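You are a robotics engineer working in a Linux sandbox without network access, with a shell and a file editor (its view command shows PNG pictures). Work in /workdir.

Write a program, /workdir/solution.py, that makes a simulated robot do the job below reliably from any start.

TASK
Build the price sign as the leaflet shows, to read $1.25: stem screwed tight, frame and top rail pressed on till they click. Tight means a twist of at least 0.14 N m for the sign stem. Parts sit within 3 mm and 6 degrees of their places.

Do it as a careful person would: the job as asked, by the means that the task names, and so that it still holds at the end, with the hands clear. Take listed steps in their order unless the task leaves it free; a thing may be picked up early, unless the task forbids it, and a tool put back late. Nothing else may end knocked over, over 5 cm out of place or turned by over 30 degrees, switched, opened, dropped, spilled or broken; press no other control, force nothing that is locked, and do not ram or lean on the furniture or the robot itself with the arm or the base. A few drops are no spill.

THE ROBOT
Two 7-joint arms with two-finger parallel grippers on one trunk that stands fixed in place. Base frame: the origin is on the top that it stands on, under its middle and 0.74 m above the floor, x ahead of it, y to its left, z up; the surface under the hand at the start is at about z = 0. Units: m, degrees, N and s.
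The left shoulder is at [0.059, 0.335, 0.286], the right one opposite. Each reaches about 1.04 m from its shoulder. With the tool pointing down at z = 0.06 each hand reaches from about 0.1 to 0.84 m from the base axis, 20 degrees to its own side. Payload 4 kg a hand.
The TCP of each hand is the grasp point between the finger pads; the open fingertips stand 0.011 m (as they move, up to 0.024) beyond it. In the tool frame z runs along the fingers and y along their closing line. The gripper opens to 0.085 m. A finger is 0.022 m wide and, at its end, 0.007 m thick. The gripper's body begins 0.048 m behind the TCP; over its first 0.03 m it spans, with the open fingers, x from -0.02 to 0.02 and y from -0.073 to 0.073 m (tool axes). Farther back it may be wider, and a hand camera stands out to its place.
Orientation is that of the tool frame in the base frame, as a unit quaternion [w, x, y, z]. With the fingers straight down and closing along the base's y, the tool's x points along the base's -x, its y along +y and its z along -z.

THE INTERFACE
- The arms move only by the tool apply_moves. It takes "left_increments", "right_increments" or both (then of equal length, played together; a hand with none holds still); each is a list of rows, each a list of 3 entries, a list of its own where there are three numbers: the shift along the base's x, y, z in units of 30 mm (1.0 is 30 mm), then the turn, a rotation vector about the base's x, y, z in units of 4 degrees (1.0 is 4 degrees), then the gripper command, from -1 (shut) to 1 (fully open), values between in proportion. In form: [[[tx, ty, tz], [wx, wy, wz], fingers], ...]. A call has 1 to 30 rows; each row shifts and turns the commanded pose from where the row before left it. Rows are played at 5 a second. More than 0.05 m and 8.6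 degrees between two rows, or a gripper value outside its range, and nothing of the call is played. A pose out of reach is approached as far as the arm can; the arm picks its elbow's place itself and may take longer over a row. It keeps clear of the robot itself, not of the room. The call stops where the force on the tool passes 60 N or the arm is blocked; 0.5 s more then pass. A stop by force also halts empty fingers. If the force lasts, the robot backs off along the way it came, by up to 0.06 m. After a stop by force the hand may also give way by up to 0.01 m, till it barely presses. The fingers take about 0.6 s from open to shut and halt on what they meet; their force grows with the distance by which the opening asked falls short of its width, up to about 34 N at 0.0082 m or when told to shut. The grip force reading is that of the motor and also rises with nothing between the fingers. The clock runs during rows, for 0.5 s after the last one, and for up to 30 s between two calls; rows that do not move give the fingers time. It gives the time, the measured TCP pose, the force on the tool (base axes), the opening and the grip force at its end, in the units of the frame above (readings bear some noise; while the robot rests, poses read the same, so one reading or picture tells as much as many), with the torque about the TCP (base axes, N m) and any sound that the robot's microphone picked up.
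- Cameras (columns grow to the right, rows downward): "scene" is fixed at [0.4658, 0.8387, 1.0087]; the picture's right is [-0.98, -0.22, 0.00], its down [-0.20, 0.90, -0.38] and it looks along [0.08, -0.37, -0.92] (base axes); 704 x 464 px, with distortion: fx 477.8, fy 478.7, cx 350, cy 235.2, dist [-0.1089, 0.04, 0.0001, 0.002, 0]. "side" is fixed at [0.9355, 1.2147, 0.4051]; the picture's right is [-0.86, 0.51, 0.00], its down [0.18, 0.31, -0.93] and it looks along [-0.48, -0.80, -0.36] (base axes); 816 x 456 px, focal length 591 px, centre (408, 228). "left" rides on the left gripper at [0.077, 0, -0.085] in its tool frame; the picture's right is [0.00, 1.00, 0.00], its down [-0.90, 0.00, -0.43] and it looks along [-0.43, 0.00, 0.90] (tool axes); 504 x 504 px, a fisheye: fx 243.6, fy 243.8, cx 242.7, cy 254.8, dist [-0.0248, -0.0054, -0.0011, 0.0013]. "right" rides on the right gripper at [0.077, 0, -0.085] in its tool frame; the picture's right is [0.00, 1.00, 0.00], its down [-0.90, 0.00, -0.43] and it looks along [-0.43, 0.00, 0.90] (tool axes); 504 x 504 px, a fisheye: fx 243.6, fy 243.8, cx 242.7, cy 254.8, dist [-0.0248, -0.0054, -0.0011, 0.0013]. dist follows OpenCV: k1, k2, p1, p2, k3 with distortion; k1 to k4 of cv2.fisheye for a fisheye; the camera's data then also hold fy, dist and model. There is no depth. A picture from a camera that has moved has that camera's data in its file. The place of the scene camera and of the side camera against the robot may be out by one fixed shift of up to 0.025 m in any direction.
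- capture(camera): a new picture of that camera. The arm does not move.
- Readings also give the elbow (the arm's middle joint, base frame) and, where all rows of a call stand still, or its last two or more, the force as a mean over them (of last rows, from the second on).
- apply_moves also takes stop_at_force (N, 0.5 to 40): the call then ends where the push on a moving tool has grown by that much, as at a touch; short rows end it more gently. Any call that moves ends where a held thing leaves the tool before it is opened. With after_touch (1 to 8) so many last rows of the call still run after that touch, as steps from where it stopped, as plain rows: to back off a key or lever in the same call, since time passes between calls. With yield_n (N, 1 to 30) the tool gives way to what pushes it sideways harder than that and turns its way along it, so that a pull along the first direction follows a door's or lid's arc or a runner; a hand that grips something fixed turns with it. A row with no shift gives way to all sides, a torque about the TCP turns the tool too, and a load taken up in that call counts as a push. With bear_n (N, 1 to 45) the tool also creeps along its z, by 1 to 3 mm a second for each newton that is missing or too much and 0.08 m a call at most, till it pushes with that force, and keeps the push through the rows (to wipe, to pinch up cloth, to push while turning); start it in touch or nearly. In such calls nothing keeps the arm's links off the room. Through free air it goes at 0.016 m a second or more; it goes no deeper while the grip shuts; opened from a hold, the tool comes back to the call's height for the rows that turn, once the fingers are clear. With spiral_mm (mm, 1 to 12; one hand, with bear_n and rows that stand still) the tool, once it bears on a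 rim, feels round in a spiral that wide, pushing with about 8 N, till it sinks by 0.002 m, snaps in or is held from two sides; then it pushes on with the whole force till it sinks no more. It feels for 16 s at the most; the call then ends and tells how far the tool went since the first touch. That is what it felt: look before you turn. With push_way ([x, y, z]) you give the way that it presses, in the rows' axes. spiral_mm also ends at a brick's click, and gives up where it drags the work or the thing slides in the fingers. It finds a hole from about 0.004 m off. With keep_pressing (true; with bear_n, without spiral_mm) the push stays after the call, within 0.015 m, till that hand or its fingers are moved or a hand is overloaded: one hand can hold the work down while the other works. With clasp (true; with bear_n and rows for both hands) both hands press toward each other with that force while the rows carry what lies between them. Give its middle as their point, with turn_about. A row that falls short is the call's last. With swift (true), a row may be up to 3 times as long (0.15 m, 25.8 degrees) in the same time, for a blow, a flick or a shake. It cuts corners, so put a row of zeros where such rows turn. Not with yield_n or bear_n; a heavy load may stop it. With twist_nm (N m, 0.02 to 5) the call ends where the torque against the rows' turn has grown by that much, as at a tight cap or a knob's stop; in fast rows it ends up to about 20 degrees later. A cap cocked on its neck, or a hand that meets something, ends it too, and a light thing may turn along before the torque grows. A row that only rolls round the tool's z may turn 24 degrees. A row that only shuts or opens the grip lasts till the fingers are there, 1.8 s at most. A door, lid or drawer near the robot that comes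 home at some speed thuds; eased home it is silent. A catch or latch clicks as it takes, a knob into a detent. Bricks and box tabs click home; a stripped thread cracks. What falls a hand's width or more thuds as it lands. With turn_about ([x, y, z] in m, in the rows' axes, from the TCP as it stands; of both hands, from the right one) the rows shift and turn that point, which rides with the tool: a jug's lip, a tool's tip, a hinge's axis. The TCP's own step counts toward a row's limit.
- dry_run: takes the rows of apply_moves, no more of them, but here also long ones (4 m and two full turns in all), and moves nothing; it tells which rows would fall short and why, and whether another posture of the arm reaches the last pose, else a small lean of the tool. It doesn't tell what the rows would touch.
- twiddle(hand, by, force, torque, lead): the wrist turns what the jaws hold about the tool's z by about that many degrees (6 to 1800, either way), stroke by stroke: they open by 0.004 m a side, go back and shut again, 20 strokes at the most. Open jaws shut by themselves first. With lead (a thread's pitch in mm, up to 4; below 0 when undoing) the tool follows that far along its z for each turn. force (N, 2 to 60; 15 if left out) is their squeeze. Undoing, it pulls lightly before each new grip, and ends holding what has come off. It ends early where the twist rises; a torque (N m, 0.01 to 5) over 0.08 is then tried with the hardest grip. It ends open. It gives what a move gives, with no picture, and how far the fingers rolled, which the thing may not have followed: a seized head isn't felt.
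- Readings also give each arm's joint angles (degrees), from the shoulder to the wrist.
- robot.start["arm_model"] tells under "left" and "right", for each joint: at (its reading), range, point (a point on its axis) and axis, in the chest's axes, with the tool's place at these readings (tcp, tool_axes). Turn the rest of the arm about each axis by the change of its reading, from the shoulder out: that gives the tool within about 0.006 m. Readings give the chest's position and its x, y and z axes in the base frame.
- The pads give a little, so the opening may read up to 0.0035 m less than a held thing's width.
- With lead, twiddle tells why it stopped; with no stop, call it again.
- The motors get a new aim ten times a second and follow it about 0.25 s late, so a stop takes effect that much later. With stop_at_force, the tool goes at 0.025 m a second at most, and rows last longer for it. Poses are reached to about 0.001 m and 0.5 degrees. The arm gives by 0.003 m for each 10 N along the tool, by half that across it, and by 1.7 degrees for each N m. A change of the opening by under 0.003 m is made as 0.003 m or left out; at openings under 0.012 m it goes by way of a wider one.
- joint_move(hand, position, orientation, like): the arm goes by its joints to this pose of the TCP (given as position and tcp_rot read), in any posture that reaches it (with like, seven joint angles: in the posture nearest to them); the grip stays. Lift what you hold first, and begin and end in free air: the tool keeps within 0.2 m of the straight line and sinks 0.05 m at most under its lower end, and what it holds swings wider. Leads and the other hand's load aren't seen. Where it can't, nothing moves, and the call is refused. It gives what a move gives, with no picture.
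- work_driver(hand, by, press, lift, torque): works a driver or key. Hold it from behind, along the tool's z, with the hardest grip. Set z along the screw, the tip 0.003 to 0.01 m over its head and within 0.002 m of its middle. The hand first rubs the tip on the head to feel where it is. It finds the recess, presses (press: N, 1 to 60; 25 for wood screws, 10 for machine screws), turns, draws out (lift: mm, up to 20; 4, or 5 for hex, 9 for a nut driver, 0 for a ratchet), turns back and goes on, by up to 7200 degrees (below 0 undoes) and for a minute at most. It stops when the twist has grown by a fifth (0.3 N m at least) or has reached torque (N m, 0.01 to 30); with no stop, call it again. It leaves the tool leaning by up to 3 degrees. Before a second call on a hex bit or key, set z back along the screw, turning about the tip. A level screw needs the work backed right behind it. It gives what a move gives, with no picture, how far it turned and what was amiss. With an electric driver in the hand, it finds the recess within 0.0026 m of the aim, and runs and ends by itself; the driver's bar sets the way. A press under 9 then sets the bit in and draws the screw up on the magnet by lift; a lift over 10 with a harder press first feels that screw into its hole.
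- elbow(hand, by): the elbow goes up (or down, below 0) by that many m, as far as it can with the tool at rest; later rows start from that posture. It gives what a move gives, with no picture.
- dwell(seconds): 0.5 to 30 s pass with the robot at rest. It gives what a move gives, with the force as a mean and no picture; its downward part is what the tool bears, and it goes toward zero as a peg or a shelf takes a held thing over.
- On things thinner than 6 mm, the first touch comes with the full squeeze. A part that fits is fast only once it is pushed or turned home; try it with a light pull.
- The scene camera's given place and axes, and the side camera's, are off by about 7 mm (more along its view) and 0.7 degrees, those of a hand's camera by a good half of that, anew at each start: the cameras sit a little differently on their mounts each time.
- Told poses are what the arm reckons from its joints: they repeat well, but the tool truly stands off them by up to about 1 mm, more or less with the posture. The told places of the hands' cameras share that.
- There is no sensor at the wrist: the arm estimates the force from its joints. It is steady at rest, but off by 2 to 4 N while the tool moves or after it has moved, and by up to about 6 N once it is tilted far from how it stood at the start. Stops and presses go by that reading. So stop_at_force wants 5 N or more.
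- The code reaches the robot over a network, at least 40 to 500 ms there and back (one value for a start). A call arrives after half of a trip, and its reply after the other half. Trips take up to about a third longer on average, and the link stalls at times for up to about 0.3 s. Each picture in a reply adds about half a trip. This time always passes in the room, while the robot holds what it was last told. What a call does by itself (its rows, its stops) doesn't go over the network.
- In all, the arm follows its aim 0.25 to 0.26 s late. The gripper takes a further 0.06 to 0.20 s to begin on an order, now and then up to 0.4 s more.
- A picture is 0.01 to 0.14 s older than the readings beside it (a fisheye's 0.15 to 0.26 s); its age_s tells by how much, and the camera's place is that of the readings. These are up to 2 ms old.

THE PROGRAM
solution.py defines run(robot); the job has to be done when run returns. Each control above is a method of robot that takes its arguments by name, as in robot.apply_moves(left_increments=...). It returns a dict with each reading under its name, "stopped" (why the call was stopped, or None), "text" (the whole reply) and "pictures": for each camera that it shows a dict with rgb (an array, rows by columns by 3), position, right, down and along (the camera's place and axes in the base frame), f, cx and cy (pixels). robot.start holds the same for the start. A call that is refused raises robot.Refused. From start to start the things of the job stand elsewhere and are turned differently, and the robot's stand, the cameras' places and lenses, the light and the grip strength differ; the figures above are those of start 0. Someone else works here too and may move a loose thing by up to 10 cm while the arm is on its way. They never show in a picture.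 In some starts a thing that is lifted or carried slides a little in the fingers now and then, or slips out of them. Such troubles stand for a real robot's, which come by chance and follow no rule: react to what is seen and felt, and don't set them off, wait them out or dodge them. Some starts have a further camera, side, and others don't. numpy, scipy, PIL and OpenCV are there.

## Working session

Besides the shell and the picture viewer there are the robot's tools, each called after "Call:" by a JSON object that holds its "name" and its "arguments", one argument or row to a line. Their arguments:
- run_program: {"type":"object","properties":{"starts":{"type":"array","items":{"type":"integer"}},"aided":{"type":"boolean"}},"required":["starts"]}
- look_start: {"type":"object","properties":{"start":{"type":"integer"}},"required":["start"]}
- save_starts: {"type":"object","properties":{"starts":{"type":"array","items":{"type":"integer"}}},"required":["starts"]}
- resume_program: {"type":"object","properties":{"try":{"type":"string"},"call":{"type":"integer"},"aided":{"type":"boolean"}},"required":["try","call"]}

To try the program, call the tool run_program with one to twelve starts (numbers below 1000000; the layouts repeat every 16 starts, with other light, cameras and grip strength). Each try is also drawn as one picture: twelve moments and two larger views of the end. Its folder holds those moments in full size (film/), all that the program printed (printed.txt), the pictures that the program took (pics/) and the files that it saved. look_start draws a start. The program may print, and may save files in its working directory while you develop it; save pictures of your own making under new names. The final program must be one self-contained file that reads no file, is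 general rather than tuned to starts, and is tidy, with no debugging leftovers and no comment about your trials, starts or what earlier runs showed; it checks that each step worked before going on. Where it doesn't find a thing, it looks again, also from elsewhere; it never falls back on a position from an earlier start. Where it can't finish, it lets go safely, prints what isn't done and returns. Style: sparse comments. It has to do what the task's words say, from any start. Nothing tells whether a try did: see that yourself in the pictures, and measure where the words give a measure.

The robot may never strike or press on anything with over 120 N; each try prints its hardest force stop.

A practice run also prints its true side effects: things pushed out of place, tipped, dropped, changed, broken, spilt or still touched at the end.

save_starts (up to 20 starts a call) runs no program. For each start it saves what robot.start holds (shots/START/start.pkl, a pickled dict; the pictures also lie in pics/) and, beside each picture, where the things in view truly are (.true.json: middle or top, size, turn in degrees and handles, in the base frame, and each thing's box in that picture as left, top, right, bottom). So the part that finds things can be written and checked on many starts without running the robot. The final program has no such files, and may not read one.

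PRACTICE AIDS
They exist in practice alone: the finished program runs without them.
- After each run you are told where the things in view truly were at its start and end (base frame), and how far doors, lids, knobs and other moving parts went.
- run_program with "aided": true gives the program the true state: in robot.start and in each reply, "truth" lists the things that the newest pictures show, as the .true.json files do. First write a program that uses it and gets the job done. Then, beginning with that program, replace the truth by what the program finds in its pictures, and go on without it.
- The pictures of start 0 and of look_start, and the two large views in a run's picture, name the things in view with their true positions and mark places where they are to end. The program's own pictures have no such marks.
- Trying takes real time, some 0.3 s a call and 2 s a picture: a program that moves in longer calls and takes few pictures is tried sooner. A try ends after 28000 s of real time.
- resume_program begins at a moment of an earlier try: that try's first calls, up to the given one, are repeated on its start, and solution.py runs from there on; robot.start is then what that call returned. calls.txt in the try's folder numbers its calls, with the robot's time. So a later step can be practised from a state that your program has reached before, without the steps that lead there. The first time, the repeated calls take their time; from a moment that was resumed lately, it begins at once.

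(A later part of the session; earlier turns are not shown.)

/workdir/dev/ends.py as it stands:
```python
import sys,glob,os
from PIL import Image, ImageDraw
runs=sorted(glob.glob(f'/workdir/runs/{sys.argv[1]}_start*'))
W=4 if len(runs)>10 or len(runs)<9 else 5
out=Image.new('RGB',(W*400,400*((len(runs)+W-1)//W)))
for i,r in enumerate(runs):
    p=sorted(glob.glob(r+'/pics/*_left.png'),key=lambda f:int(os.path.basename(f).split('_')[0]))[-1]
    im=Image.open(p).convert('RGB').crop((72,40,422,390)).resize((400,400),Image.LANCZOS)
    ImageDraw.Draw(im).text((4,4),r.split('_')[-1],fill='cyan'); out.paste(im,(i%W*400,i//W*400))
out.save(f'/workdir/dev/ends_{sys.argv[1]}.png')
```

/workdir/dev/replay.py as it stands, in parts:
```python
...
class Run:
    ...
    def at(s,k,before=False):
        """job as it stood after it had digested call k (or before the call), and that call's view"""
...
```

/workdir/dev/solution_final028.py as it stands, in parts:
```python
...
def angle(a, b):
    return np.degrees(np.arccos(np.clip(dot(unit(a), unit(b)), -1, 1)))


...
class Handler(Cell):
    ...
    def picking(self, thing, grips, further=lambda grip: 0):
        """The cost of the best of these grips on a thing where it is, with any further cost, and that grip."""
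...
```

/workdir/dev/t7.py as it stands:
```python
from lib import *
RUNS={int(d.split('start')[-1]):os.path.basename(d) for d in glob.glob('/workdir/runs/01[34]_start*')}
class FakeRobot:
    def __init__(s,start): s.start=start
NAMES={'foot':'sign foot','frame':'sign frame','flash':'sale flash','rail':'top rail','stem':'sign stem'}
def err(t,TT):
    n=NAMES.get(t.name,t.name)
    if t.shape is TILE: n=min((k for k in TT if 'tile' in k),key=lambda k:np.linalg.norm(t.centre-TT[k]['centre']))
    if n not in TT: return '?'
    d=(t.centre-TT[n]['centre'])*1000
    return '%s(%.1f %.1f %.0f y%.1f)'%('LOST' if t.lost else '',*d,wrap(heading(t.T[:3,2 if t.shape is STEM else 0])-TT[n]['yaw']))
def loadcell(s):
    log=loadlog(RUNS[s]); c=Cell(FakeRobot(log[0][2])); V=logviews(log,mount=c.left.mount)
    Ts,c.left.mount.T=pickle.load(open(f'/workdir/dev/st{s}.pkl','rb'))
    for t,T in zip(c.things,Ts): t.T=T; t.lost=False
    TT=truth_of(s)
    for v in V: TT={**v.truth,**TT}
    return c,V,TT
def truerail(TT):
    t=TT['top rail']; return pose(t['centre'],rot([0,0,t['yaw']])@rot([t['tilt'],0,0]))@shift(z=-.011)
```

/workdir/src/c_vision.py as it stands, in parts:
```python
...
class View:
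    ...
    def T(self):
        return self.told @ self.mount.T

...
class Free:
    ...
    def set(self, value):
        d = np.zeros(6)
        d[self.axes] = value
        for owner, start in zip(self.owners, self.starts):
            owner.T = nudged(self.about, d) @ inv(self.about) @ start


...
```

```bash
cd /workdir/dev; export OMP_NUM_THREADS=1; cat > t52.py <<'E'
from replay import *
C=[('027_start304',420,'ok'),('027_start306',256,'ok'),('027_start314',271,'SLIP'),('027_start314',316,'ok'),('027_start315',297,'ok'),('030_start519',313,'SLIP'),('030_start519',351,'ok'),('030_start523',247,'SLIP'),('030_start523',279,'SLIP')]
for run,k,o in C:
    R=Run(run); j,_=R.at(k,True); T=j.left.T; t=min([t for t in j.tiles if not t.seat],key=lambda t:np.linalg.norm(t.centre-T[:3,3])); out=[]
    for g in t.kind.grips:
        c,gg=j.picking(t,[g])
        if gg: out.append((c,round(g.width*1000),round(min(angle(g.T[:3,2],Y),angle(g.T[:3,2],-Y)))))
    out.sort(); seen=set(); s=[]
    for c,w,a in out:
        if (w,a) not in seen: seen.add((w,a)); s.append('%.1f:w%d/%d'%(c,w,a))
    print(run,k,o,t.name,np.round(t.centre*1000),' '.join(s[:10]))
E
python t52.py; cd ..; for r in 030_start523 027_start314 030_start519; do echo $r; grep " hold " runs/$r/notes.txt | awk '{print}' | sed 's/|.*//' | awk '{n=NF; x=$(n-5); z=$(n-3); a=$(n-1); if (x*x+z*z+a*a>6) print}' | head -5; done
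```

```text
027_start304 420 ok tile 2 [432. 162.   2.] 2.7:w40/20 3.1:w40/0 3.8:w40/15 4.1:w40/30
027_start306 256 ok tile $ [379. 326.  21.] 2.8:w40/20 3.1:w40/0 4.2:w40/15 4.6:w40/30
027_start314 271 SLIP tile $ [719. 783.   2.] 5.6:w66/30
027_start314 316 ok tile $ [702. 775.   2.] 4.0:w66/15 5.0:w66/30
027_start315 297 ok tile 2 [472. 403.  16.] 3.3:w40/20 3.9:w40/60 4.1:w66/15 4.6:w40/30 4.8:w66/30 5.5:w66/0 5.6:w40/45 7.2:w66/45
030_start519 313 SLIP tile 5 [426. 525.  11.] 3.5:w40/20 4.4:w40/30 4.4:w40/45 4.7:w40/60 5.5:w40/15
030_start519 351 ok tile 5 [304. 359.   2.] 3.1:w40/20 4.1:w40/15
030_start523 247 SLIP tile 2 [610. 520.   2.] 3.6:w66/15 5.0:w66/30 5.9:w66/45
030_start523 279 SLIP tile 2 [611. 520.   2.] 3.6:w66/15 5.0:w66/30 5.6:w66/0 6.0:w66/45
030_start523
#104 hold frame: 0.96 -1.64 -0.15 1.99 0.17 -0.38 0.17 
#104 hold frame: 0.91 -1.73 -0.14 2.20 0.17 -0.36 0.17 
027_start314
#109 hold stem: 0.68 -1.69 -0.01 1.77 -0.10 0.92 0.13 
#109 hold stem: 0.66 -3.31 0.05 2.45 -0.03 4.02 0.04 
#362 hold tile $: 0.89 3.52 0.27 0.30 0.03 -3.22 0.13 
#362 hold tile $: 0.85 3.69 0.27 0.32 0.01 -3.42 0.13 
#431 hold tile 2: 0.96 -0.09 -0.10 6.83 0.02 0.05 -0.01 
030_start519
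#61 hold stem: 0.57 -8.23 0.28 -1.26 0.00 0.31 -0.02 
#391 hold tile 5: 0.64 0.21 0.45 0.69 -0.11 -3.46 0.12 
#458 hold rail: 0.95 0.25 -0.06 3.22 -0.02 0.01 0.09 
#458 hold rail: 0.90 0.26 -0.06 3.29 -0.02 0.00 0.08 
#507 hold flash: 0.91 -1.24 0.07 9.82 0.13 -0.06 0.09 
```

Call:
{"name": "run_program", "arguments": {
  "starts": [600,601,602,603,604,605,606,607,608,609]
}}

```text
start 600: the program ran to its end; ended at 844 s after 367 calls; force stops 0; side effects: none; picture: runs/031_start600/film.png
truly, at the start (base frame, m): sign foot middle [0.496, 0.518, 0.016], turned -33.0 degrees; sale flash middle [0.711, 0.632, 0.044], turned -126.0 degrees; dollar tile middle [0.359, 0.357, 0.038], turned -132.0 degrees; numeral one tile middle [0.459, 0.365, 0.038], turned -132.0 degrees; numeral two tile middle [0.411, 0.311, 0.038], turned -132.0 degrees; numeral five tile middle [0.354, 0.458, 0.038], turned -132.0 degrees; sign stem middle [0.591, 0.69, 0.012], turned -131.0 degrees; sign frame middle [0.749, 0.556, 0.059], turned -126.0 degrees; top rail middle [0.66, 0.674, 0.011], turned -135.0 degrees; numeral seven tile middle [0.406, 0.411, 0.038], turned -132.0 degrees; numeral block middle [0.383, 0.384, 0.01], turned -132.0 degrees; numeral nine tile middle [0.306, 0.404, 0.038], turned -132.0 degrees; fitting block middle [0.716, 0.579, 0.01], turned -126.0 degrees; orange t-shirt middle [0.089, 0.135, 0.035], its own corners (two of the hem, then the upper outer ends) [[0.007, 0.193, 0.002], [0.052, 0.114, 0.001], [0.088, 0.036, 0.001], [0.12, 0.222, 0.001]], the middle of its top edge [0.185, 0.094, 0.01], 22% lying open; leaflet middle [0.716, 0.276, 0.133], turned -142.0 degrees
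truly, at the end (base frame, m): sign foot middle [0.495, 0.518, 0.016], turned -35.0 degrees; sale flash middle [0.496, 0.518, 0.22], turned -134.0 degrees; dollar tile middle [0.542, 0.567, 0.136], turned -134.0 degrees; numeral one tile middle [0.511, 0.535, 0.136], turned -134.0 degrees; numeral two tile middle [0.48, 0.503, 0.136], turned -134.0 degrees; numeral five tile middle [0.448, 0.469, 0.136], turned -134.0 degrees; sign stem middle [0.495, 0.518, 0.056], turned 125.0 degrees; sign frame middle [0.495, 0.518, 0.129], turned -134.0 degrees; top rail middle [0.495, 0.518, 0.185], turned -134.0 degrees; numeral seven tile middle [0.407, 0.411, 0.038], turned -131.0 degrees; numeral nine tile middle [0.307, 0.403, 0.038], turned -131.0 degrees; numeral block middle [0.383, 0.384, 0.01], turned -131.0 degrees; orange t-shirt middle [0.089, 0.135, 0.035], its own corners (two of the hem, then the upper outer ends) [[0.007, 0.193, 0.002], [0.052, 0.114, 0.001], [0.088, 0.036, 0.001], [0.12, 0.222, 0.001]], the middle of its top edge [0.185, 0.094, 0.01], 22% lying open; fitting block middle [0.717, 0.578, 0.01], turned -126.0 degrees
Trouble: the stem is not tight
The sign is built.

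start 601: the program ran to its end; ended at 771 s after 360 calls; force stops 0; side effects: none; picture: runs/031_start601/film.png
truly, at the start (base frame, m): sign foot middle [0.505, 0.572, 0.016], turned -149.0 degrees; sale flash middle [0.791, 0.641, 0.044], turned -128.0 degrees; dollar tile middle [0.395, 0.344, 0.038], turned -143.0 degrees; numeral one tile middle [0.495, 0.33, 0.038], turned -143.0 degrees; numeral two tile middle [0.437, 0.287, 0.038], turned -143.0 degrees; numeral five tile middle [0.411, 0.443, 0.038], turned -143.0 degrees; sign stem middle [0.594, 0.48, 0.012], turned -13.0 degrees; sign frame middle [0.825, 0.563, 0.059], turned -128.0 degrees; top rail middle [0.659, 0.693, 0.008], turned -166.0 degrees; numeral seven tile middle [0.453, 0.387, 0.038], turned -143.0 degrees; numeral nine tile middle [0.353, 0.4, 0.038], turned -143.0 degrees; numeral block middle [0.424, 0.365, 0.01], turned -143.0 degrees; orange t-shirt middle [0.089, 0.135, 0.035], its own corners (two of the hem, then the upper outer ends) [[0.007, 0.193, 0.002], [0.052, 0.114, 0.001], [0.088, 0.036, 0.001], [0.12, 0.222, 0.001]], the middle of its top edge [0.185, 0.094, 0.01], 22% lying open; fitting block middle [0.794, 0.588, 0.01], turned -128.0 degrees
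truly, at the end (base frame, m): sign foot middle [0.505, 0.572, 0.016], turned -153.0 degrees; sale flash middle [0.506, 0.572, 0.22], turned -135.0 degrees; dollar tile middle [0.553, 0.62, 0.136], turned -135.0 degrees; numeral one tile middle [0.521, 0.588, 0.136], turned -135.0 degrees; numeral two tile middle [0.489, 0.557, 0.136], turned -135.0 degrees; numeral five tile middle [0.457, 0.524, 0.136], turned -136.0 degrees; sign stem middle [0.505, 0.572, 0.056], turned 136.0 degrees; sign frame middle [0.505, 0.572, 0.129], turned -135.0 degrees; top rail middle [0.505, 0.572, 0.185], turned 45.0 degrees; numeral nine tile middle [0.353, 0.4, 0.038], turned -143.0 degrees; numeral seven tile middle [0.452, 0.387, 0.038], turned -143.0 degrees; numeral block middle [0.424, 0.365, 0.01], turned -143.0 degrees; orange t-shirt middle [0.089, 0.135, 0.035], its own corners (two of the hem, then the upper outer ends) [[0.007, 0.193, 0.002], [0.052, 0.114, 0.001], [0.088, 0.036, 0.001], [0.12, 0.222, 0.001]], the middle of its top edge [0.185, 0.094, 0.01], 22% lying open
Trouble: the stem is not tight
The sign is built.

start 602: the program ran to its end; ended at 648 s after 205 calls; force stops 0; side effects: none; picture: runs/031_start602/film.png
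truly, at the start (base frame, m): sign foot middle [0.493, 0.545, 0.016], turned 15.0 degrees; sale flash middle [0.74, 0.677, 0.044], turned -128.0 degrees; dollar tile middle [0.392, 0.316, 0.038], turned -140.0 degrees; numeral one tile middle [0.492, 0.308, 0.038], turned -140.0 degrees; numeral two tile middle [0.437, 0.262, 0.038], turned -140.0 degrees; numeral five tile middle [0.403, 0.416, 0.038], turned -140.0 degrees; sign stem middle [0.601, 0.41, 0.012], turned 90.0 degrees; sign frame middle [0.775, 0.599, 0.059], turned -128.0 degrees; top rail middle [0.633, 0.734, 0.008], turned -109.0 degrees; numeral seven tile middle [0.447, 0.362, 0.038], turned -140.0 degrees; numeral nine tile middle [0.347, 0.37, 0.038], turned -140.0 degrees; numeral block middle [0.42, 0.339, 0.01], turned -140.0 degrees; leaflet middle [0.744, 0.316, 0.133], turned -135.0 degrees; fitting block middle [0.743, 0.624, 0.01], turned -128.0 degrees; orange t-shirt middle [0.089, 0.135, 0.035], its own corners (two of the hem, then the upper outer ends) [[0.007, 0.193, 0.002], [0.052, 0.114, 0.001], [0.088, 0.036, 0.001], [0.12, 0.222, 0.001]], the middle of its top edge [0.185, 0.094, 0.01], 22% lying open
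truly, at the end (base frame, m): sign foot middle [0.493, 0.545, 0.016], turned 15.0 degrees; sale flash middle [0.74, 0.677, 0.044], turned -128.0 degrees; dollar tile middle [0.392, 0.316, 0.038], turned -140.0 degrees; numeral one tile middle [0.492, 0.308, 0.038], turned -140.0 degrees; numeral two tile middle [0.437, 0.262, 0.038], turned -140.0 degrees; numeral five tile middle [0.403, 0.416, 0.038], turned -140.0 degrees; sign stem middle [0.601, 0.41, 0.012], turned 90.0 degrees; sign frame middle [0.775, 0.599, 0.059], turned -128.0 degrees; top rail middle [0.633, 0.734, 0.008], turned -109.0 degrees; numeral nine tile middle [0.347, 0.37, 0.038], turned -140.0 degrees; numeral seven tile middle [0.447, 0.362, 0.038], turned -140.0 degrees; orange t-shirt middle [0.089, 0.135, 0.035], its own corners (two of the hem, then the upper outer ends) [[0.007, 0.193, 0.002], [0.052, 0.114, 0.001], [0.088, 0.036, 0.001], [0.12, 0.222, 0.001]], the middle of its top edge [0.185, 0.094, 0.01], 22% lying open; numeral block middle [0.42, 0.339, 0.01], turned -140.0 degrees
Trouble: not found: numeral block
Trouble: not found: numeral block
Trouble: not found: numeral block
Trouble: not found: numeral block
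Trouble: not found: numeral block
Trouble: not found: numeral block
Trouble: not found: numeral block
Trouble: not found: numeral block
Trouble: not found: numeral block
Trouble: not found: numeral block
Trouble: not found: numeral block
Trouble: not found: numeral block
Trouble: not found: numeral block, rail
Trouble: not found: numeral block
Trouble: not found: numeral block
Trouble: not found: numeral block
Not done: find the parts; read the tiles; screw the stem on; press the frame on; put tile $ in; put tile 1. in; put tile 2 in; put tile 5 in; press the rail on; put the flash in

start 603: the program ran to its end; ended at 765 s after 358 calls; force stops 0; side effects: none; picture: runs/031_start603/film.png
truly, at the start (base frame, m): sign foot middle [0.607, 0.432, 0.016], turned -158.0 degrees; sale flash middle [0.78, 0.625, 0.044], turned -131.0 degrees; dollar tile middle [0.366, 0.355, 0.038], turned -141.0 degrees; numeral one tile middle [0.466, 0.346, 0.038], turned -141.0 degrees; numeral two tile middle [0.41, 0.3, 0.038], turned -141.0 degrees; numeral five tile middle [0.378, 0.455, 0.038], turned -141.0 degrees; sign stem middle [0.488, 0.597, 0.012], turned -109.0 degrees; sign frame middle [0.81, 0.545, 0.059], turned -131.0 degrees; top rail middle [0.66, 0.73, 0.008], turned -173.0 degrees; numeral nine tile middle [0.322, 0.409, 0.038], turned -141.0 degrees; numeral seven tile middle [0.422, 0.4, 0.038], turned -141.0 degrees; numeral block middle [0.394, 0.377, 0.01], turned -141.0 degrees; orange t-shirt middle [0.089, 0.135, 0.035], its own corners (two of the hem, then the upper outer ends) [[0.007, 0.193, 0.002], [0.052, 0.114, 0.001], [0.088, 0.036, 0.001], [0.12, 0.222, 0.001]], the middle of its top edge [0.185, 0.094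, 0.01], 22% lying open
truly, at the end (base frame, m): sign foot middle [0.607, 0.432, 0.016], turned -158.0 degrees; sale flash middle [0.607, 0.432, 0.22], turned -136.0 degrees; dollar tile middle [0.655, 0.479, 0.136], turned -135.0 degrees; numeral one tile middle [0.622, 0.448, 0.136], turned -135.0 degrees; numeral two tile middle [0.591, 0.417, 0.136], turned -135.0 degrees; numeral five tile middle [0.558, 0.385, 0.136], turned -136.0 degrees; sign stem middle [0.607, 0.432, 0.056], turned 122.0 degrees; sign frame middle [0.607, 0.432, 0.129], turned -135.0 degrees; top rail middle [0.607, 0.432, 0.185], turned 45.0 degrees; numeral nine tile middle [0.322, 0.41, 0.038], turned -141.0 degrees; numeral seven tile middle [0.422, 0.4, 0.038], turned -141.0 degrees; numeral block middle [0.394, 0.378, 0.01], turned -141.0 degrees; orange t-shirt middle [0.089, 0.135, 0.035], its own corners (two of the hem, then the upper outer ends) [[0.007, 0.193, 0.002], [0.052, 0.114, 0.001], [0.088, 0.036, 0.001], [0.12, 0.222, 0.001]], the middle of its top edge [0.185, 0.094, 0.01], 22% lying open
The sign is built.

start 604: the program ran to its end; ended at 730 s after 337 calls; force stops 0; side effects: none; picture: runs/031_start604/film.png
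truly, at the start (base frame, m): sign foot middle [0.6, 0.432, 0.016], turned -123.0 degrees; sale flash middle [0.731, 0.657, 0.044], turned -118.0 degrees; dollar tile middle [0.406, 0.295, 0.038], turned -136.0 degrees; numeral one tile middle [0.506, 0.295, 0.038], turned -136.0 degrees; numeral two tile middle [0.454, 0.245, 0.038], turned -136.0 degrees; numeral five tile middle [0.409, 0.396, 0.038], turned -136.0 degrees; sign stem middle [0.559, 0.558, 0.012], turned 40.0 degrees; sign frame middle [0.779, 0.586, 0.059], turned -118.0 degrees; top rail middle [0.648, 0.734, 0.008], turned 25.0 degrees; numeral seven tile middle [0.458, 0.345, 0.038], turned -136.0 degrees; numeral nine tile middle [0.357, 0.346, 0.038], turned -136.0 degrees; numeral block middle [0.432, 0.32, 0.01], turned -136.0 degrees; leaflet middle [0.767, 0.328, 0.133], turned -134.0 degrees; fitting block middle [0.743, 0.605, 0.01], turned -118.0 degrees; orange t-shirt middle [0.089, 0.135, 0.035], its own corners (two of the hem, then the upper outer ends) [[0.007, 0.193, 0.002], [0.052, 0.114, 0.001], [0.088, 0.036, 0.001], [0.12, 0.222, 0.001]], the middle of its top edge [0.185, 0.094, 0.01], 22% lying open
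truly, at the end (base frame, m): sign foot middle [0.599, 0.432, 0.016], turned -124.0 degrees; sale flash middle [0.6, 0.432, 0.22], turned -136.0 degrees; dollar tile middle [0.647, 0.479, 0.136], turned -135.0 degrees; numeral one tile middle [0.615, 0.447, 0.136], turned -136.0 degrees; numeral two tile middle [0.584, 0.416, 0.136], turned -135.0 degrees; numeral five tile middle [0.551, 0.384, 0.136], turned -135.0 degrees; sign stem middle [0.599, 0.432, 0.056], turned 112.0 degrees; sign frame middle [0.599, 0.432, 0.129], turned -135.0 degrees; top rail middle [0.599, 0.432, 0.185], turned 45.0 degrees; numeral nine tile middle [0.357, 0.346, 0.038], turned -136.0 degrees; numeral seven tile middle [0.458, 0.345, 0.038], turned -136.0 degrees; orange t-shirt middle [0.089, 0.135, 0.035], its own corners (two of the hem, then the upper outer ends) [[0.007, 0.193, 0.002], [0.052, 0.114, 0.001], [0.088, 0.036, 0.001], [0.12, 0.222, 0.001]], the middle of its top edge [0.185, 0.094, 0.01], 22% lying open; numeral block middle [0.432, 0.32, 0.01], turned -136.0 degrees
The sign is built.

start 605: the program ran to its end; ended at 969 s after 441 calls; force stops 0; side effects: none; picture: runs/031_start605/film.png
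truly, at the start (base frame, m): sign foot middle [0.561, 0.463, 0.016], turned 50.0 degrees; sale flash middle [0.741, 0.632, 0.044], turned -128.0 degrees; dollar tile middle [0.434, 0.282, 0.038], turned -145.0 degrees; numeral one tile middle [0.533, 0.265, 0.038], turned -145.0 degrees; numeral two tile middle [0.473, 0.225, 0.038], turned -145.0 degrees; numeral five tile middle [0.453, 0.381, 0.038], turned -145.0 degrees; sign stem middle [0.528, 0.63, 0.012], turned -134.0 degrees; sign frame middle [0.776, 0.555, 0.059], turned -128.0 degrees; top rail middle [0.641, 0.747, 0.008], turned -159.0 degrees; numeral nine tile middle [0.394, 0.34, 0.038], turned -145.0 degrees; numeral seven tile middle [0.493, 0.323, 0.038], turned -145.0 degrees; fitting block middle [0.744, 0.579, 0.01], turned -128.0 degrees; numeral block middle [0.463, 0.303, 0.01], turned -145.0 degrees; orange t-shirt middle [0.089, 0.135, 0.035], its own corners (two of the hem, then the upper outer ends) [[0.007, 0.193, 0.002], [0.052, 0.114, 0.001], [0.088, 0.036, 0.001], [0.12, 0.222, 0.001]], the middle of its top edge [0.184, 0.094, 0.01], 22% lying open
truly, at the end (base frame, m): sign foot middle [0.561, 0.463, 0.016], turned 50.0 degrees; sale flash middle [0.561, 0.463, 0.22], turned -135.0 degrees; dollar tile middle [0.609, 0.51, 0.136], turned -135.0 degrees; numeral one tile middle [0.577, 0.479, 0.136], turned -135.0 degrees; numeral two tile middle [0.545, 0.447, 0.136], turned -135.0 degrees; numeral five tile middle [0.513, 0.414, 0.136], turned -135.0 degrees; sign stem middle [0.561, 0.463, 0.056], turned 126.0 degrees; sign frame middle [0.561, 0.463, 0.129], turned -135.0 degrees; top rail middle [0.561, 0.463, 0.185], turned 45.0 degrees; numeral nine tile middle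 [0.394, 0.34, 0.038], turned -145.0 degrees; orange t-shirt middle [0.089, 0.135, 0.035], its own corners (two of the hem, then the upper outer ends) [[0.007, 0.193, 0.002], [0.052, 0.114, 0.001], [0.088, 0.036, 0.001], [0.12, 0.222, 0.001]], the middle of its top edge [0.184, 0.094, 0.01], 22% lying open; numeral seven tile middle [0.493, 0.323, 0.038], turned -145.0 degrees; numeral block middle [0.463, 0.303, 0.01], turned -145.0 degrees
Trouble: the tile $ slipped out of the fingers
Trouble: the tile 5 does not sit as it should
Trouble: the rail slipped out of the fingers
The sign is built.

start 606: the program ran to its end; ended at 876 s after 364 calls; force stops 0; side effects: none; picture: runs/031_start606/film.png
truly, at the start (base frame, m): sign foot middle [0.615, 0.427, 0.016], turned -62.0 degrees; sale flash middle [0.718, 0.699, 0.044], turned -133.0 degrees; dollar tile middle [0.424, 0.335, 0.038], turned -132.0 degrees; numeral one tile middle [0.524, 0.341, 0.038], turned -132.0 degrees; numeral two tile middle [0.476, 0.288, 0.038], turned -132.0 degrees; numeral five tile middle [0.421, 0.435, 0.038], turned -132.0 degrees; sign stem middle [0.514, 0.504, 0.012], turned -25.0 degrees; sign frame middle [0.746, 0.619, 0.059], turned -133.0 degrees; top rail middle [0.592, 0.709, 0.008], turned -157.0 degrees; numeral nine tile middle [0.372, 0.382, 0.038], turned -132.0 degrees; numeral seven tile middle [0.473, 0.388, 0.038], turned -132.0 degrees; numeral block middle [0.448, 0.361, 0.01], turned -132.0 degrees; orange t-shirt middle [0.089, 0.135, 0.035], its own corners (two of the hem, then the upper outer ends) [[0.007, 0.193, 0.002], [0.052, 0.114, 0.001], [0.088, 0.036, 0.001], [0.12, 0.222, 0.001]], the middle of its top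 edge [0.185, 0.094, 0.01], 22% lying open; leaflet middle [0.698, 0.231, 0.133], turned -135.0 degrees
truly, at the end (base frame, m): sign foot middle [0.616, 0.427, 0.016], turned -66.0 degrees; sale flash middle [0.616, 0.427, 0.22], turned -135.0 degrees; dollar tile middle [0.663, 0.474, 0.136], turned -135.0 degrees; numeral one tile middle [0.631, 0.443, 0.136], turned -135.0 degrees; numeral two tile middle [0.6, 0.412, 0.136], turned -135.0 degrees; numeral five tile middle [0.568, 0.378, 0.136], turned -135.0 degrees; sign stem middle [0.616, 0.427, 0.056], turned 105.0 degrees; sign frame middle [0.616, 0.427, 0.129], turned -135.0 degrees; top rail middle [0.616, 0.427, 0.185], turned 45.0 degrees; numeral nine tile middle [0.372, 0.383, 0.038], turned -133.0 degrees; numeral seven tile middle [0.472, 0.388, 0.038], turned -133.0 degrees; orange t-shirt middle [0.089, 0.135, 0.035], its own corners (two of the hem, then the upper outer ends) [[0.007, 0.193, 0.002], [0.052, 0.114, 0.001], [0.088, 0.036, 0.001], [0.12, 0.222, 0.001]], the middle of its top edge [0.185, 0.094, 0.01], 22% lying open; numeral block middle [0.448, 0.362, 0.01], turned -133.0 degrees; fitting block middle [0.716, 0.646, 0.01], turned -133.0 degrees
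Trouble: the stem is not tight
The sign is built.

start 607: the program ran to its end; ended at 769 s after 346 calls; force stops 0; side effects: none; picture: runs/031_start607/film.png
truly, at the start (base frame, m): sign foot middle [0.592, 0.521, 0.016], turned -143.0 degrees; sale flash middle [0.73, 0.752, 0.044], turned -119.0 degrees; dollar tile middle [0.502, 0.33, 0.038], turned -142.0 degrees; numeral one tile middle [0.602, 0.32, 0.038], turned -142.0 degrees; numeral two tile middle [0.545, 0.275, 0.038], turned -142.0 degrees; numeral five tile middle [0.515, 0.43, 0.038], turned -142.0 degrees; sign stem middle [0.375, 0.417, 0.012], turned -35.0 degrees; sign frame middle [0.777, 0.681, 0.059], turned -119.0 degrees; top rail middle [0.482, 0.583, 0.008], turned 46.0 degrees; numeral nine tile middle [0.458, 0.385, 0.038], turned -142.0 degrees; orange t-shirt middle [0.125, 0.17, 0.035], its own corners (two of the hem, then the upper outer ends) [[0.042, 0.229, 0.002], [0.087, 0.149, 0.001], [0.123, 0.071, 0.001], [0.155, 0.258, 0.001]], the middle of its top edge [0.22, 0.129, 0.01], 22% lying open; numeral seven tile middle [0.558, 0.375, 0.038], turned -142.0 degrees; numeral block middle [0.53, 0.352, 0.01], turned -142.0 degrees; fitting block middle [0.742, 0.7, 0.01], turned -119.0 degrees
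truly, at the end (base frame, m): sign foot middle [0.592, 0.52, 0.016], turned -143.0 degrees; sale flash middle [0.592, 0.521, 0.22], turned -135.0 degrees; dollar tile middle [0.639, 0.568, 0.136], turned -135.0 degrees; numeral one tile middle [0.607, 0.536, 0.136], turned -135.0 degrees; numeral two tile middle [0.576, 0.505, 0.136], turned -135.0 degrees; numeral five tile middle [0.544, 0.473, 0.136], turned -135.0 degrees; sign stem middle [0.592, 0.52, 0.056], turned 133.0 degrees; sign frame middle [0.592, 0.52, 0.129], turned -135.0 degrees; top rail middle [0.592, 0.52, 0.185], turned 45.0 degrees; numeral nine tile middle [0.458, 0.385, 0.038], turned -141.0 degrees; orange t-shirt middle [0.125, 0.17, 0.035], its own corners (two of the hem, then the upper outer ends) [[0.042, 0.229, 0.002], [0.087, 0.149, 0.001], [0.123, 0.071, 0.001], [0.155, 0.258, 0.001]], the middle of its top edge [0.22, 0.129, 0.01], 22% lying open; numeral seven tile middle [0.558, 0.375, 0.038], turned -141.0 degrees; numeral block middle [0.53, 0.352, 0.01], turned -141.0 degrees
The sign is built.

start 608: the program ran to its end; ended at 782 s after 365 calls; force stops 0; side effects: none; picture: runs/031_start608/film.png
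truly, at the start (base frame, m): sign foot middle [0.603, 0.432, 0.016], turned 150.0 degrees; sale flash middle [0.745, 0.639, 0.044], turned -129.0 degrees; dollar tile middle [0.444, 0.249, 0.038], turned -137.0 degrees; numeral one tile middle [0.544, 0.247, 0.038], turned -137.0 degrees; numeral two tile middle [0.492, 0.198, 0.038], turned -137.0 degrees; numeral five tile middle [0.449, 0.349, 0.038], turned -137.0 degrees; sign stem middle [0.471, 0.576, 0.012], turned 78.0 degrees; sign frame middle [0.778, 0.56, 0.059], turned -129.0 degrees; top rail middle [0.633, 0.716, 0.008], turned -96.0 degrees; numeral seven tile middle [0.497, 0.298, 0.038], turned -137.0 degrees; numeral nine tile middle [0.396, 0.3, 0.038], turned -137.0 degrees; fitting block middle [0.747, 0.586, 0.01], turned -129.0 degrees; numeral block middle [0.47, 0.273, 0.01], turned -137.0 degrees; orange t-shirt middle [0.089, 0.135, 0.035], its own corners (two of the hem, then the upper outer ends) [[0.007, 0.193, 0.002], [0.052, 0.114, 0.001], [0.088, 0.036, 0.001], [0.12, 0.222, 0.001]], the middle of its top edge [0.185, 0.094, 0.01], 22% lying open
truly, at the end (base frame, m): sign foot middle [0.604, 0.433, 0.016], turned 149.0 degrees; sale flash middle [0.604, 0.433, 0.22], turned -136.0 degrees; dollar tile middle [0.651, 0.48, 0.136], turned -135.0 degrees; numeral one tile middle [0.619, 0.449, 0.136], turned -135.0 degrees; numeral two tile middle [0.588, 0.416, 0.136], turned -135.0 degrees; numeral five tile middle [0.556, 0.384, 0.136], turned -135.0 degrees; sign stem middle [0.604, 0.433, 0.056], turned 107.0 degrees; sign frame middle [0.604, 0.433, 0.129], turned -135.0 degrees; top rail middle [0.604, 0.433, 0.185], turned 45.0 degrees; orange t-shirt middle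 [0.089, 0.135, 0.035], its own corners (two of the hem, then the upper outer ends) [[0.007, 0.193, 0.002], [0.052, 0.114, 0.001], [0.088, 0.036, 0.001], [0.12, 0.222, 0.001]], the middle of its top edge [0.185, 0.094, 0.01], 22% lying open; numeral nine tile middle [0.396, 0.299, 0.038], turned -137.0 degrees; numeral seven tile middle [0.497, 0.298, 0.038], turned -137.0 degrees; numeral block middle [0.47, 0.273, 0.01], turned -137.0 degrees
Trouble: the fingers missed the rail
Trouble: the rail is not where it was seen
The sign is built.

start 609: the program ran to its end; ended at 826 s after 371 calls; force stops 0; side effects: none; picture: runs/031_start609/film.png
truly, at the start (base frame, m): sign foot middle [0.619, 0.431, 0.016], turned -151.0 degrees; sale flash middle [0.791, 0.645, 0.044], turned -145.0 degrees; dollar tile middle [0.399, 0.307, 0.038], turned -143.0 degrees; numeral one tile middle [0.498, 0.294, 0.038], turned -143.0 degrees; numeral two tile middle [0.441, 0.251, 0.038], turned -143.0 degrees; numeral five tile middle [0.415, 0.406, 0.038], turned -143.0 degrees; sign stem middle [0.696, 0.687, 0.012], turned 74.0 degrees; sign frame middle [0.802, 0.561, 0.059], turned -145.0 degrees; top rail middle [0.586, 0.705, 0.008], turned 25.0 degrees; numeral nine tile middle [0.357, 0.363, 0.038], turned -143.0 degrees; numeral seven tile middle [0.456, 0.35, 0.038], turned -143.0 degrees; numeral block middle [0.428, 0.328, 0.01], turned -143.0 degrees; orange t-shirt middle [0.089, 0.135, 0.035], its own corners (two of the hem, then the upper outer ends) [[0.007, 0.193, 0.002], [0.052, 0.114, 0.001], [0.088, 0.036, 0.001], [0.12, 0.222, 0.001]], the middle of its top edge [0.185, 0.094, 0.01], 22% lying open; leaflet middle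 [0.741, 0.265, 0.133], turned -134.0 degrees
truly, at the end (base frame, m): sign foot middle [0.619, 0.431, 0.016], turned -151.0 degrees; sale flash middle [0.619, 0.431, 0.22], turned -136.0 degrees; dollar tile middle [0.666, 0.478, 0.136], turned -135.0 degrees; numeral one tile middle [0.634, 0.447, 0.136], turned -136.0 degrees; numeral two tile middle [0.603, 0.415, 0.136], turned -135.0 degrees; numeral five tile middle [0.57, 0.383, 0.136], turned -136.0 degrees; sign stem middle [0.619, 0.431, 0.056], turned 127.0 degrees; sign frame middle [0.619, 0.431, 0.129], turned -135.0 degrees; top rail middle [0.619, 0.431, 0.185], turned 44.0 degrees; numeral nine tile middle [0.356, 0.364, 0.038], turned -143.0 degrees; numeral seven tile middle [0.456, 0.351, 0.038], turned -143.0 degrees; orange t-shirt middle [0.089, 0.135, 0.035], its own corners (two of the hem, then the upper outer ends) [[0.007, 0.193, 0.002], [0.052, 0.114, 0.001], [0.088, 0.036, 0.001], [0.12, 0.222, 0.001]], the middle of its top edge [0.185, 0.094, 0.01], 22% lying open; numeral block middle [0.427, 0.329, 0.01], turned -143.0 degrees
The sign is built.
```

```bash
cd /workdir; python dev/ends.py 031; md5sum solution.py runs/028_start400/solution.py runs/031_start600/solution.py; for f in runs/02[89]_*/printed.txt runs/031_*/printed.txt; do grep Trouble $f | sed "s|^|$(echo $f | cut -d/ -f2) |"; done
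```

```text
5a2ddc911ebf015b980a200e9ad8d498  solution.py
5a2ddc911ebf015b980a200e9ad8d498  runs/028_start400/solution.py
5a2ddc911ebf015b980a200e9ad8d498  runs/031_start600/solution.py
028_start400 Trouble: the stem is not where it was seen
028_start403 Trouble: the stem is not tight
028_start406 Trouble: the stem slipped out of the fingers
028_start407 Trouble: the stem is not tight
028_start408 Trouble: something is in the way of the fingers at the rail
028_start409 Trouble: the foot is not where it was seen
028_start411 Trouble: the stem is not tight
029_start412 Trouble: the stem is not where it was seen
029_start412 Trouble: the stem is not tight
029_start414 Trouble: the fingers missed the rail
029_start422 Trouble: the stem slipped out of the fingers
029_start422 Trouble: the stem slipped out of the fingers
029_start423 Trouble: the stem is not tight
029_start423 Trouble: a call was refused (it found no way there; nothing moved)
031_start600 Trouble: the stem is not tight
031_start601 Trouble: the stem is not tight
031_start602 Trouble: not found: numeral block
031_start602 Trouble: not found: numeral block
031_start602 Trouble: not found: numeral block
031_start602 Trouble: not found: numeral block
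031_start602 Trouble: not found: numeral block
031_start602 Trouble: not found: numeral block
031_start602 Trouble: not found: numeral block
031_start602 Trouble: not found: numeral block
031_start602 Trouble: not found: numeral block
031_start602 Trouble: not found: numeral block
031_start602 Trouble: not found: numeral block
031_start602 Trouble: not found: numeral block
031_start602 Trouble: not found: numeral block, rail
031_start602 Trouble: not found: numeral block
031_start602 Trouble: not found: numeral block
031_start602 Trouble: not found: numeral block
031_start605 Trouble: the tile $ slipped out of the fingers
031_start605 Trouble: the tile 5 does not sit as it should
031_start605 Trouble: the rail slipped out of the fingers
031_start606 Trouble: the stem is not tight
031_start608 Trouble: the fingers missed the rail
031_start608 Trouble: the rail is not where it was seen
```

View /workdir/dev/ends_031.png

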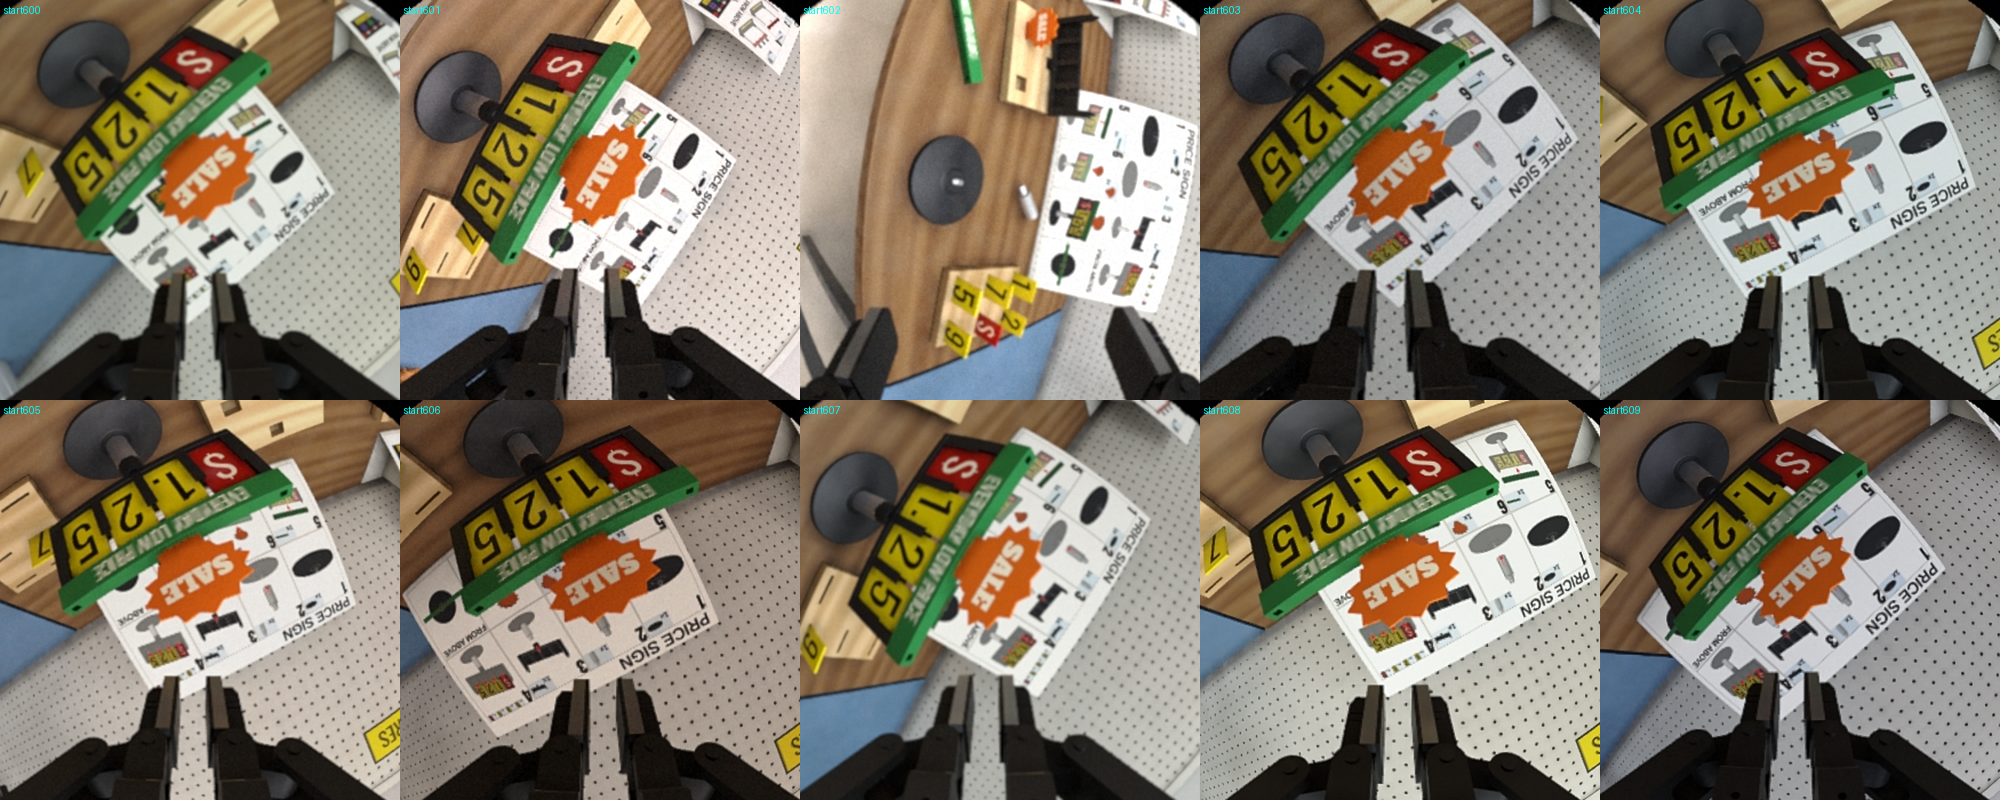

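```bash
cd /workdir; md5sum solution.py; wc -l src/*.py; cat dev/t41.py; cat dev/t49.py; cat runs/031_start602/printed.txt | head -50; ls runs/031_start602/pics | head -30
```

```text
5a2ddc911ebf015b980a200e9ad8d498  solution.py
   206 src/a_geom.py
   210 src/b_parts.py
   235 src/c_vision.py
   155 src/d_search.py
   255 src/e_arm.py
   261 src/f_cell.py
   433 src/g_handling.py
   203 src/h_job.py
  1958 total
"""offline look at unrecorded runs"""
from lib import *
import lib
from PIL import Image
from t7 import FakeRobot
START=pickle.load(open(sorted(glob.glob('/workdir/shots/*/start.pkl'))[0],'rb'))
def pic(run,n,cam='left'):
    d=json.load(open(f'/workdir/runs/{run}/pics/{n:03d}_{cam}.json')); d['rgb']=np.array(Image.open(f'/workdir/runs/{run}/pics/{n:03d}_{cam}.png').convert('RGB')); return d
def numbers(run): return sorted(int(os.path.basename(f)[:3]) for f in glob.glob(f'/workdir/runs/{run}/pics/*_left.png'))
def cell(run,yaw=-135):
    f=f'/tmp/cell_{run}.pkl'; j=Assembly(FakeRobot(START))
    if not os.path.exists(f):
        n=lib.note; lib.note=lambda *a:None
        j.study([View(pic(run,k),.085,j.left.mount) for k in numbers(run)[1:6]]); lib.note=n
        pickle.dump(([t.T for t in j.things],j.left.mount.T,j.left.mount.gain),open(f,'wb'))
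    Ts,j.left.mount.T,j.left.mount.gain=pickle.load(open(f,'rb')); j.surveys=1
    for t,T in zip(j.things,Ts): t.T,t.lost=T,False
    j.stem.set_in(j.foot,STEM_HOME); j.frame.set_in(j.foot,inv(j.foot.T)@pose(j.foot.T[:3,3])@turn(z=yaw)@FRAME_HOME); j.rail.set_in(j.frame,RAIL_HOME)
    return j
def tiles_in(j,places):
    for p,h in zip(places,TILE_HOMES): min(j.tiles,key=lambda t:np.linalg.norm(t.centre[:2]-p)).set_in(j.frame,h)
CASES={'026_start113':([(.399,.307),(.498,.294),(.441,.251),(.415,.406)],(.749,.676,.013),460),
       '026_start112':([(.444,.249),(.544,.247),(.492,.198),(.449,.349)],(.745,.639,.044),355)}
def case(run):
    P,c,n=CASES[run]; j=cell(run); tiles_in(j,P); j.flash.lose(); return j,np.array(c),[k for k in numbers(run) if k>=n]
if __name__=='__main__':
    rows=[]
    for run in CASES:
        j,c,N=case(run); V=[View(pic(run,k),.003,j.left.mount) for k in N[:5]]
        rows.append(np.hstack([zoomv(v,c,26,(320,280),g=1) for v in V]))
        rows.append(np.hstack([zoomv(v,c,26,(320,280),g=1,img=np.dstack([v.mask('orange')*255]*3)) for v in V]))
        print(run,N[:5],j.left.mount.gain); j.locate(j.flash,V); print(j.flash.centre*1000,c*1000)
    cv2.imwrite('/tmp/a.png',np.vstack(rows))
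from t41 import *
import re
mode=sys.argv[1]
_mask=View.mask
def mask(self,colour):
    if colour!='white' or mode=='old': return _mask(self,colour)
    if colour not in self.masks:
        r, g, b = cv2.GaussianBlur(self.rgb, (0, 0), 0.6).transpose(2, 0, 1)
        light, warm = (r + g + b) / 3, (r - b) / (r + b + 20)
        self.masks[colour]=(ramp(np.abs(warm), 0.19, 0.12) * ramp(light, 110, 140) * ramp(g - r, 22, 10)).astype(np.float32)
    return self.masks[colour]
View.mask=mask
for d in sorted(glob.glob('/workdir/runs/02[4567]_start*')):
    run=os.path.basename(d); j=Assembly(FakeRobot(START)); L=[]; lib.note=lambda w,t,*v: L.append(v)
    V=[View(pic(run,k),.085,j.left.mount) for k in numbers(run)[1:6]]; place_camera_by_fingers(V)
    j.locate(j.leaflet,V); print(run,'%.2f'%L[-1][0],np.round(apply(inv(BENCH),j.leaflet.T[:3,3])*1000)[:2],'%.1f'%heading(j.leaflet.T[:3,0]),flush=True)
Trouble: not found: numeral block
Trouble: not found: numeral block
Trouble: not found: numeral block
Trouble: not found: numeral block
Trouble: not found: numeral block
Trouble: not found: numeral block
Trouble: not found: numeral block
Trouble: not found: numeral block
Trouble: not found: numeral block
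Trouble: not found: numeral block
Trouble: not found: numeral block
Trouble: not found: numeral block
Trouble: not found: numeral block, rail
Trouble: not found: numeral block
Trouble: not found: numeral block
Trouble: not found: numeral block
Not done: find the parts; read the tiles; screw the stem on; press the frame on; put tile $ in; put tile 1. in; put tile 2 in; put tile 5 in; press the rail on; put the flash in
000_left.json
000_left.png
000_right.json
000_right.png
000_scene.json
000_scene.png
000_side.json
000_side.png
009_left.json
009_left.png
012_left.json
012_left.png
014_left.json
014_left.png
017_left.json
017_left.png
019_left.json
019_left.png
022_left.json
022_left.png
026_left.json
026_left.png
028_left.json
028_left.png
031_left.json
031_left.png
033_left.json
033_left.png
036_left.json
036_left.png
```

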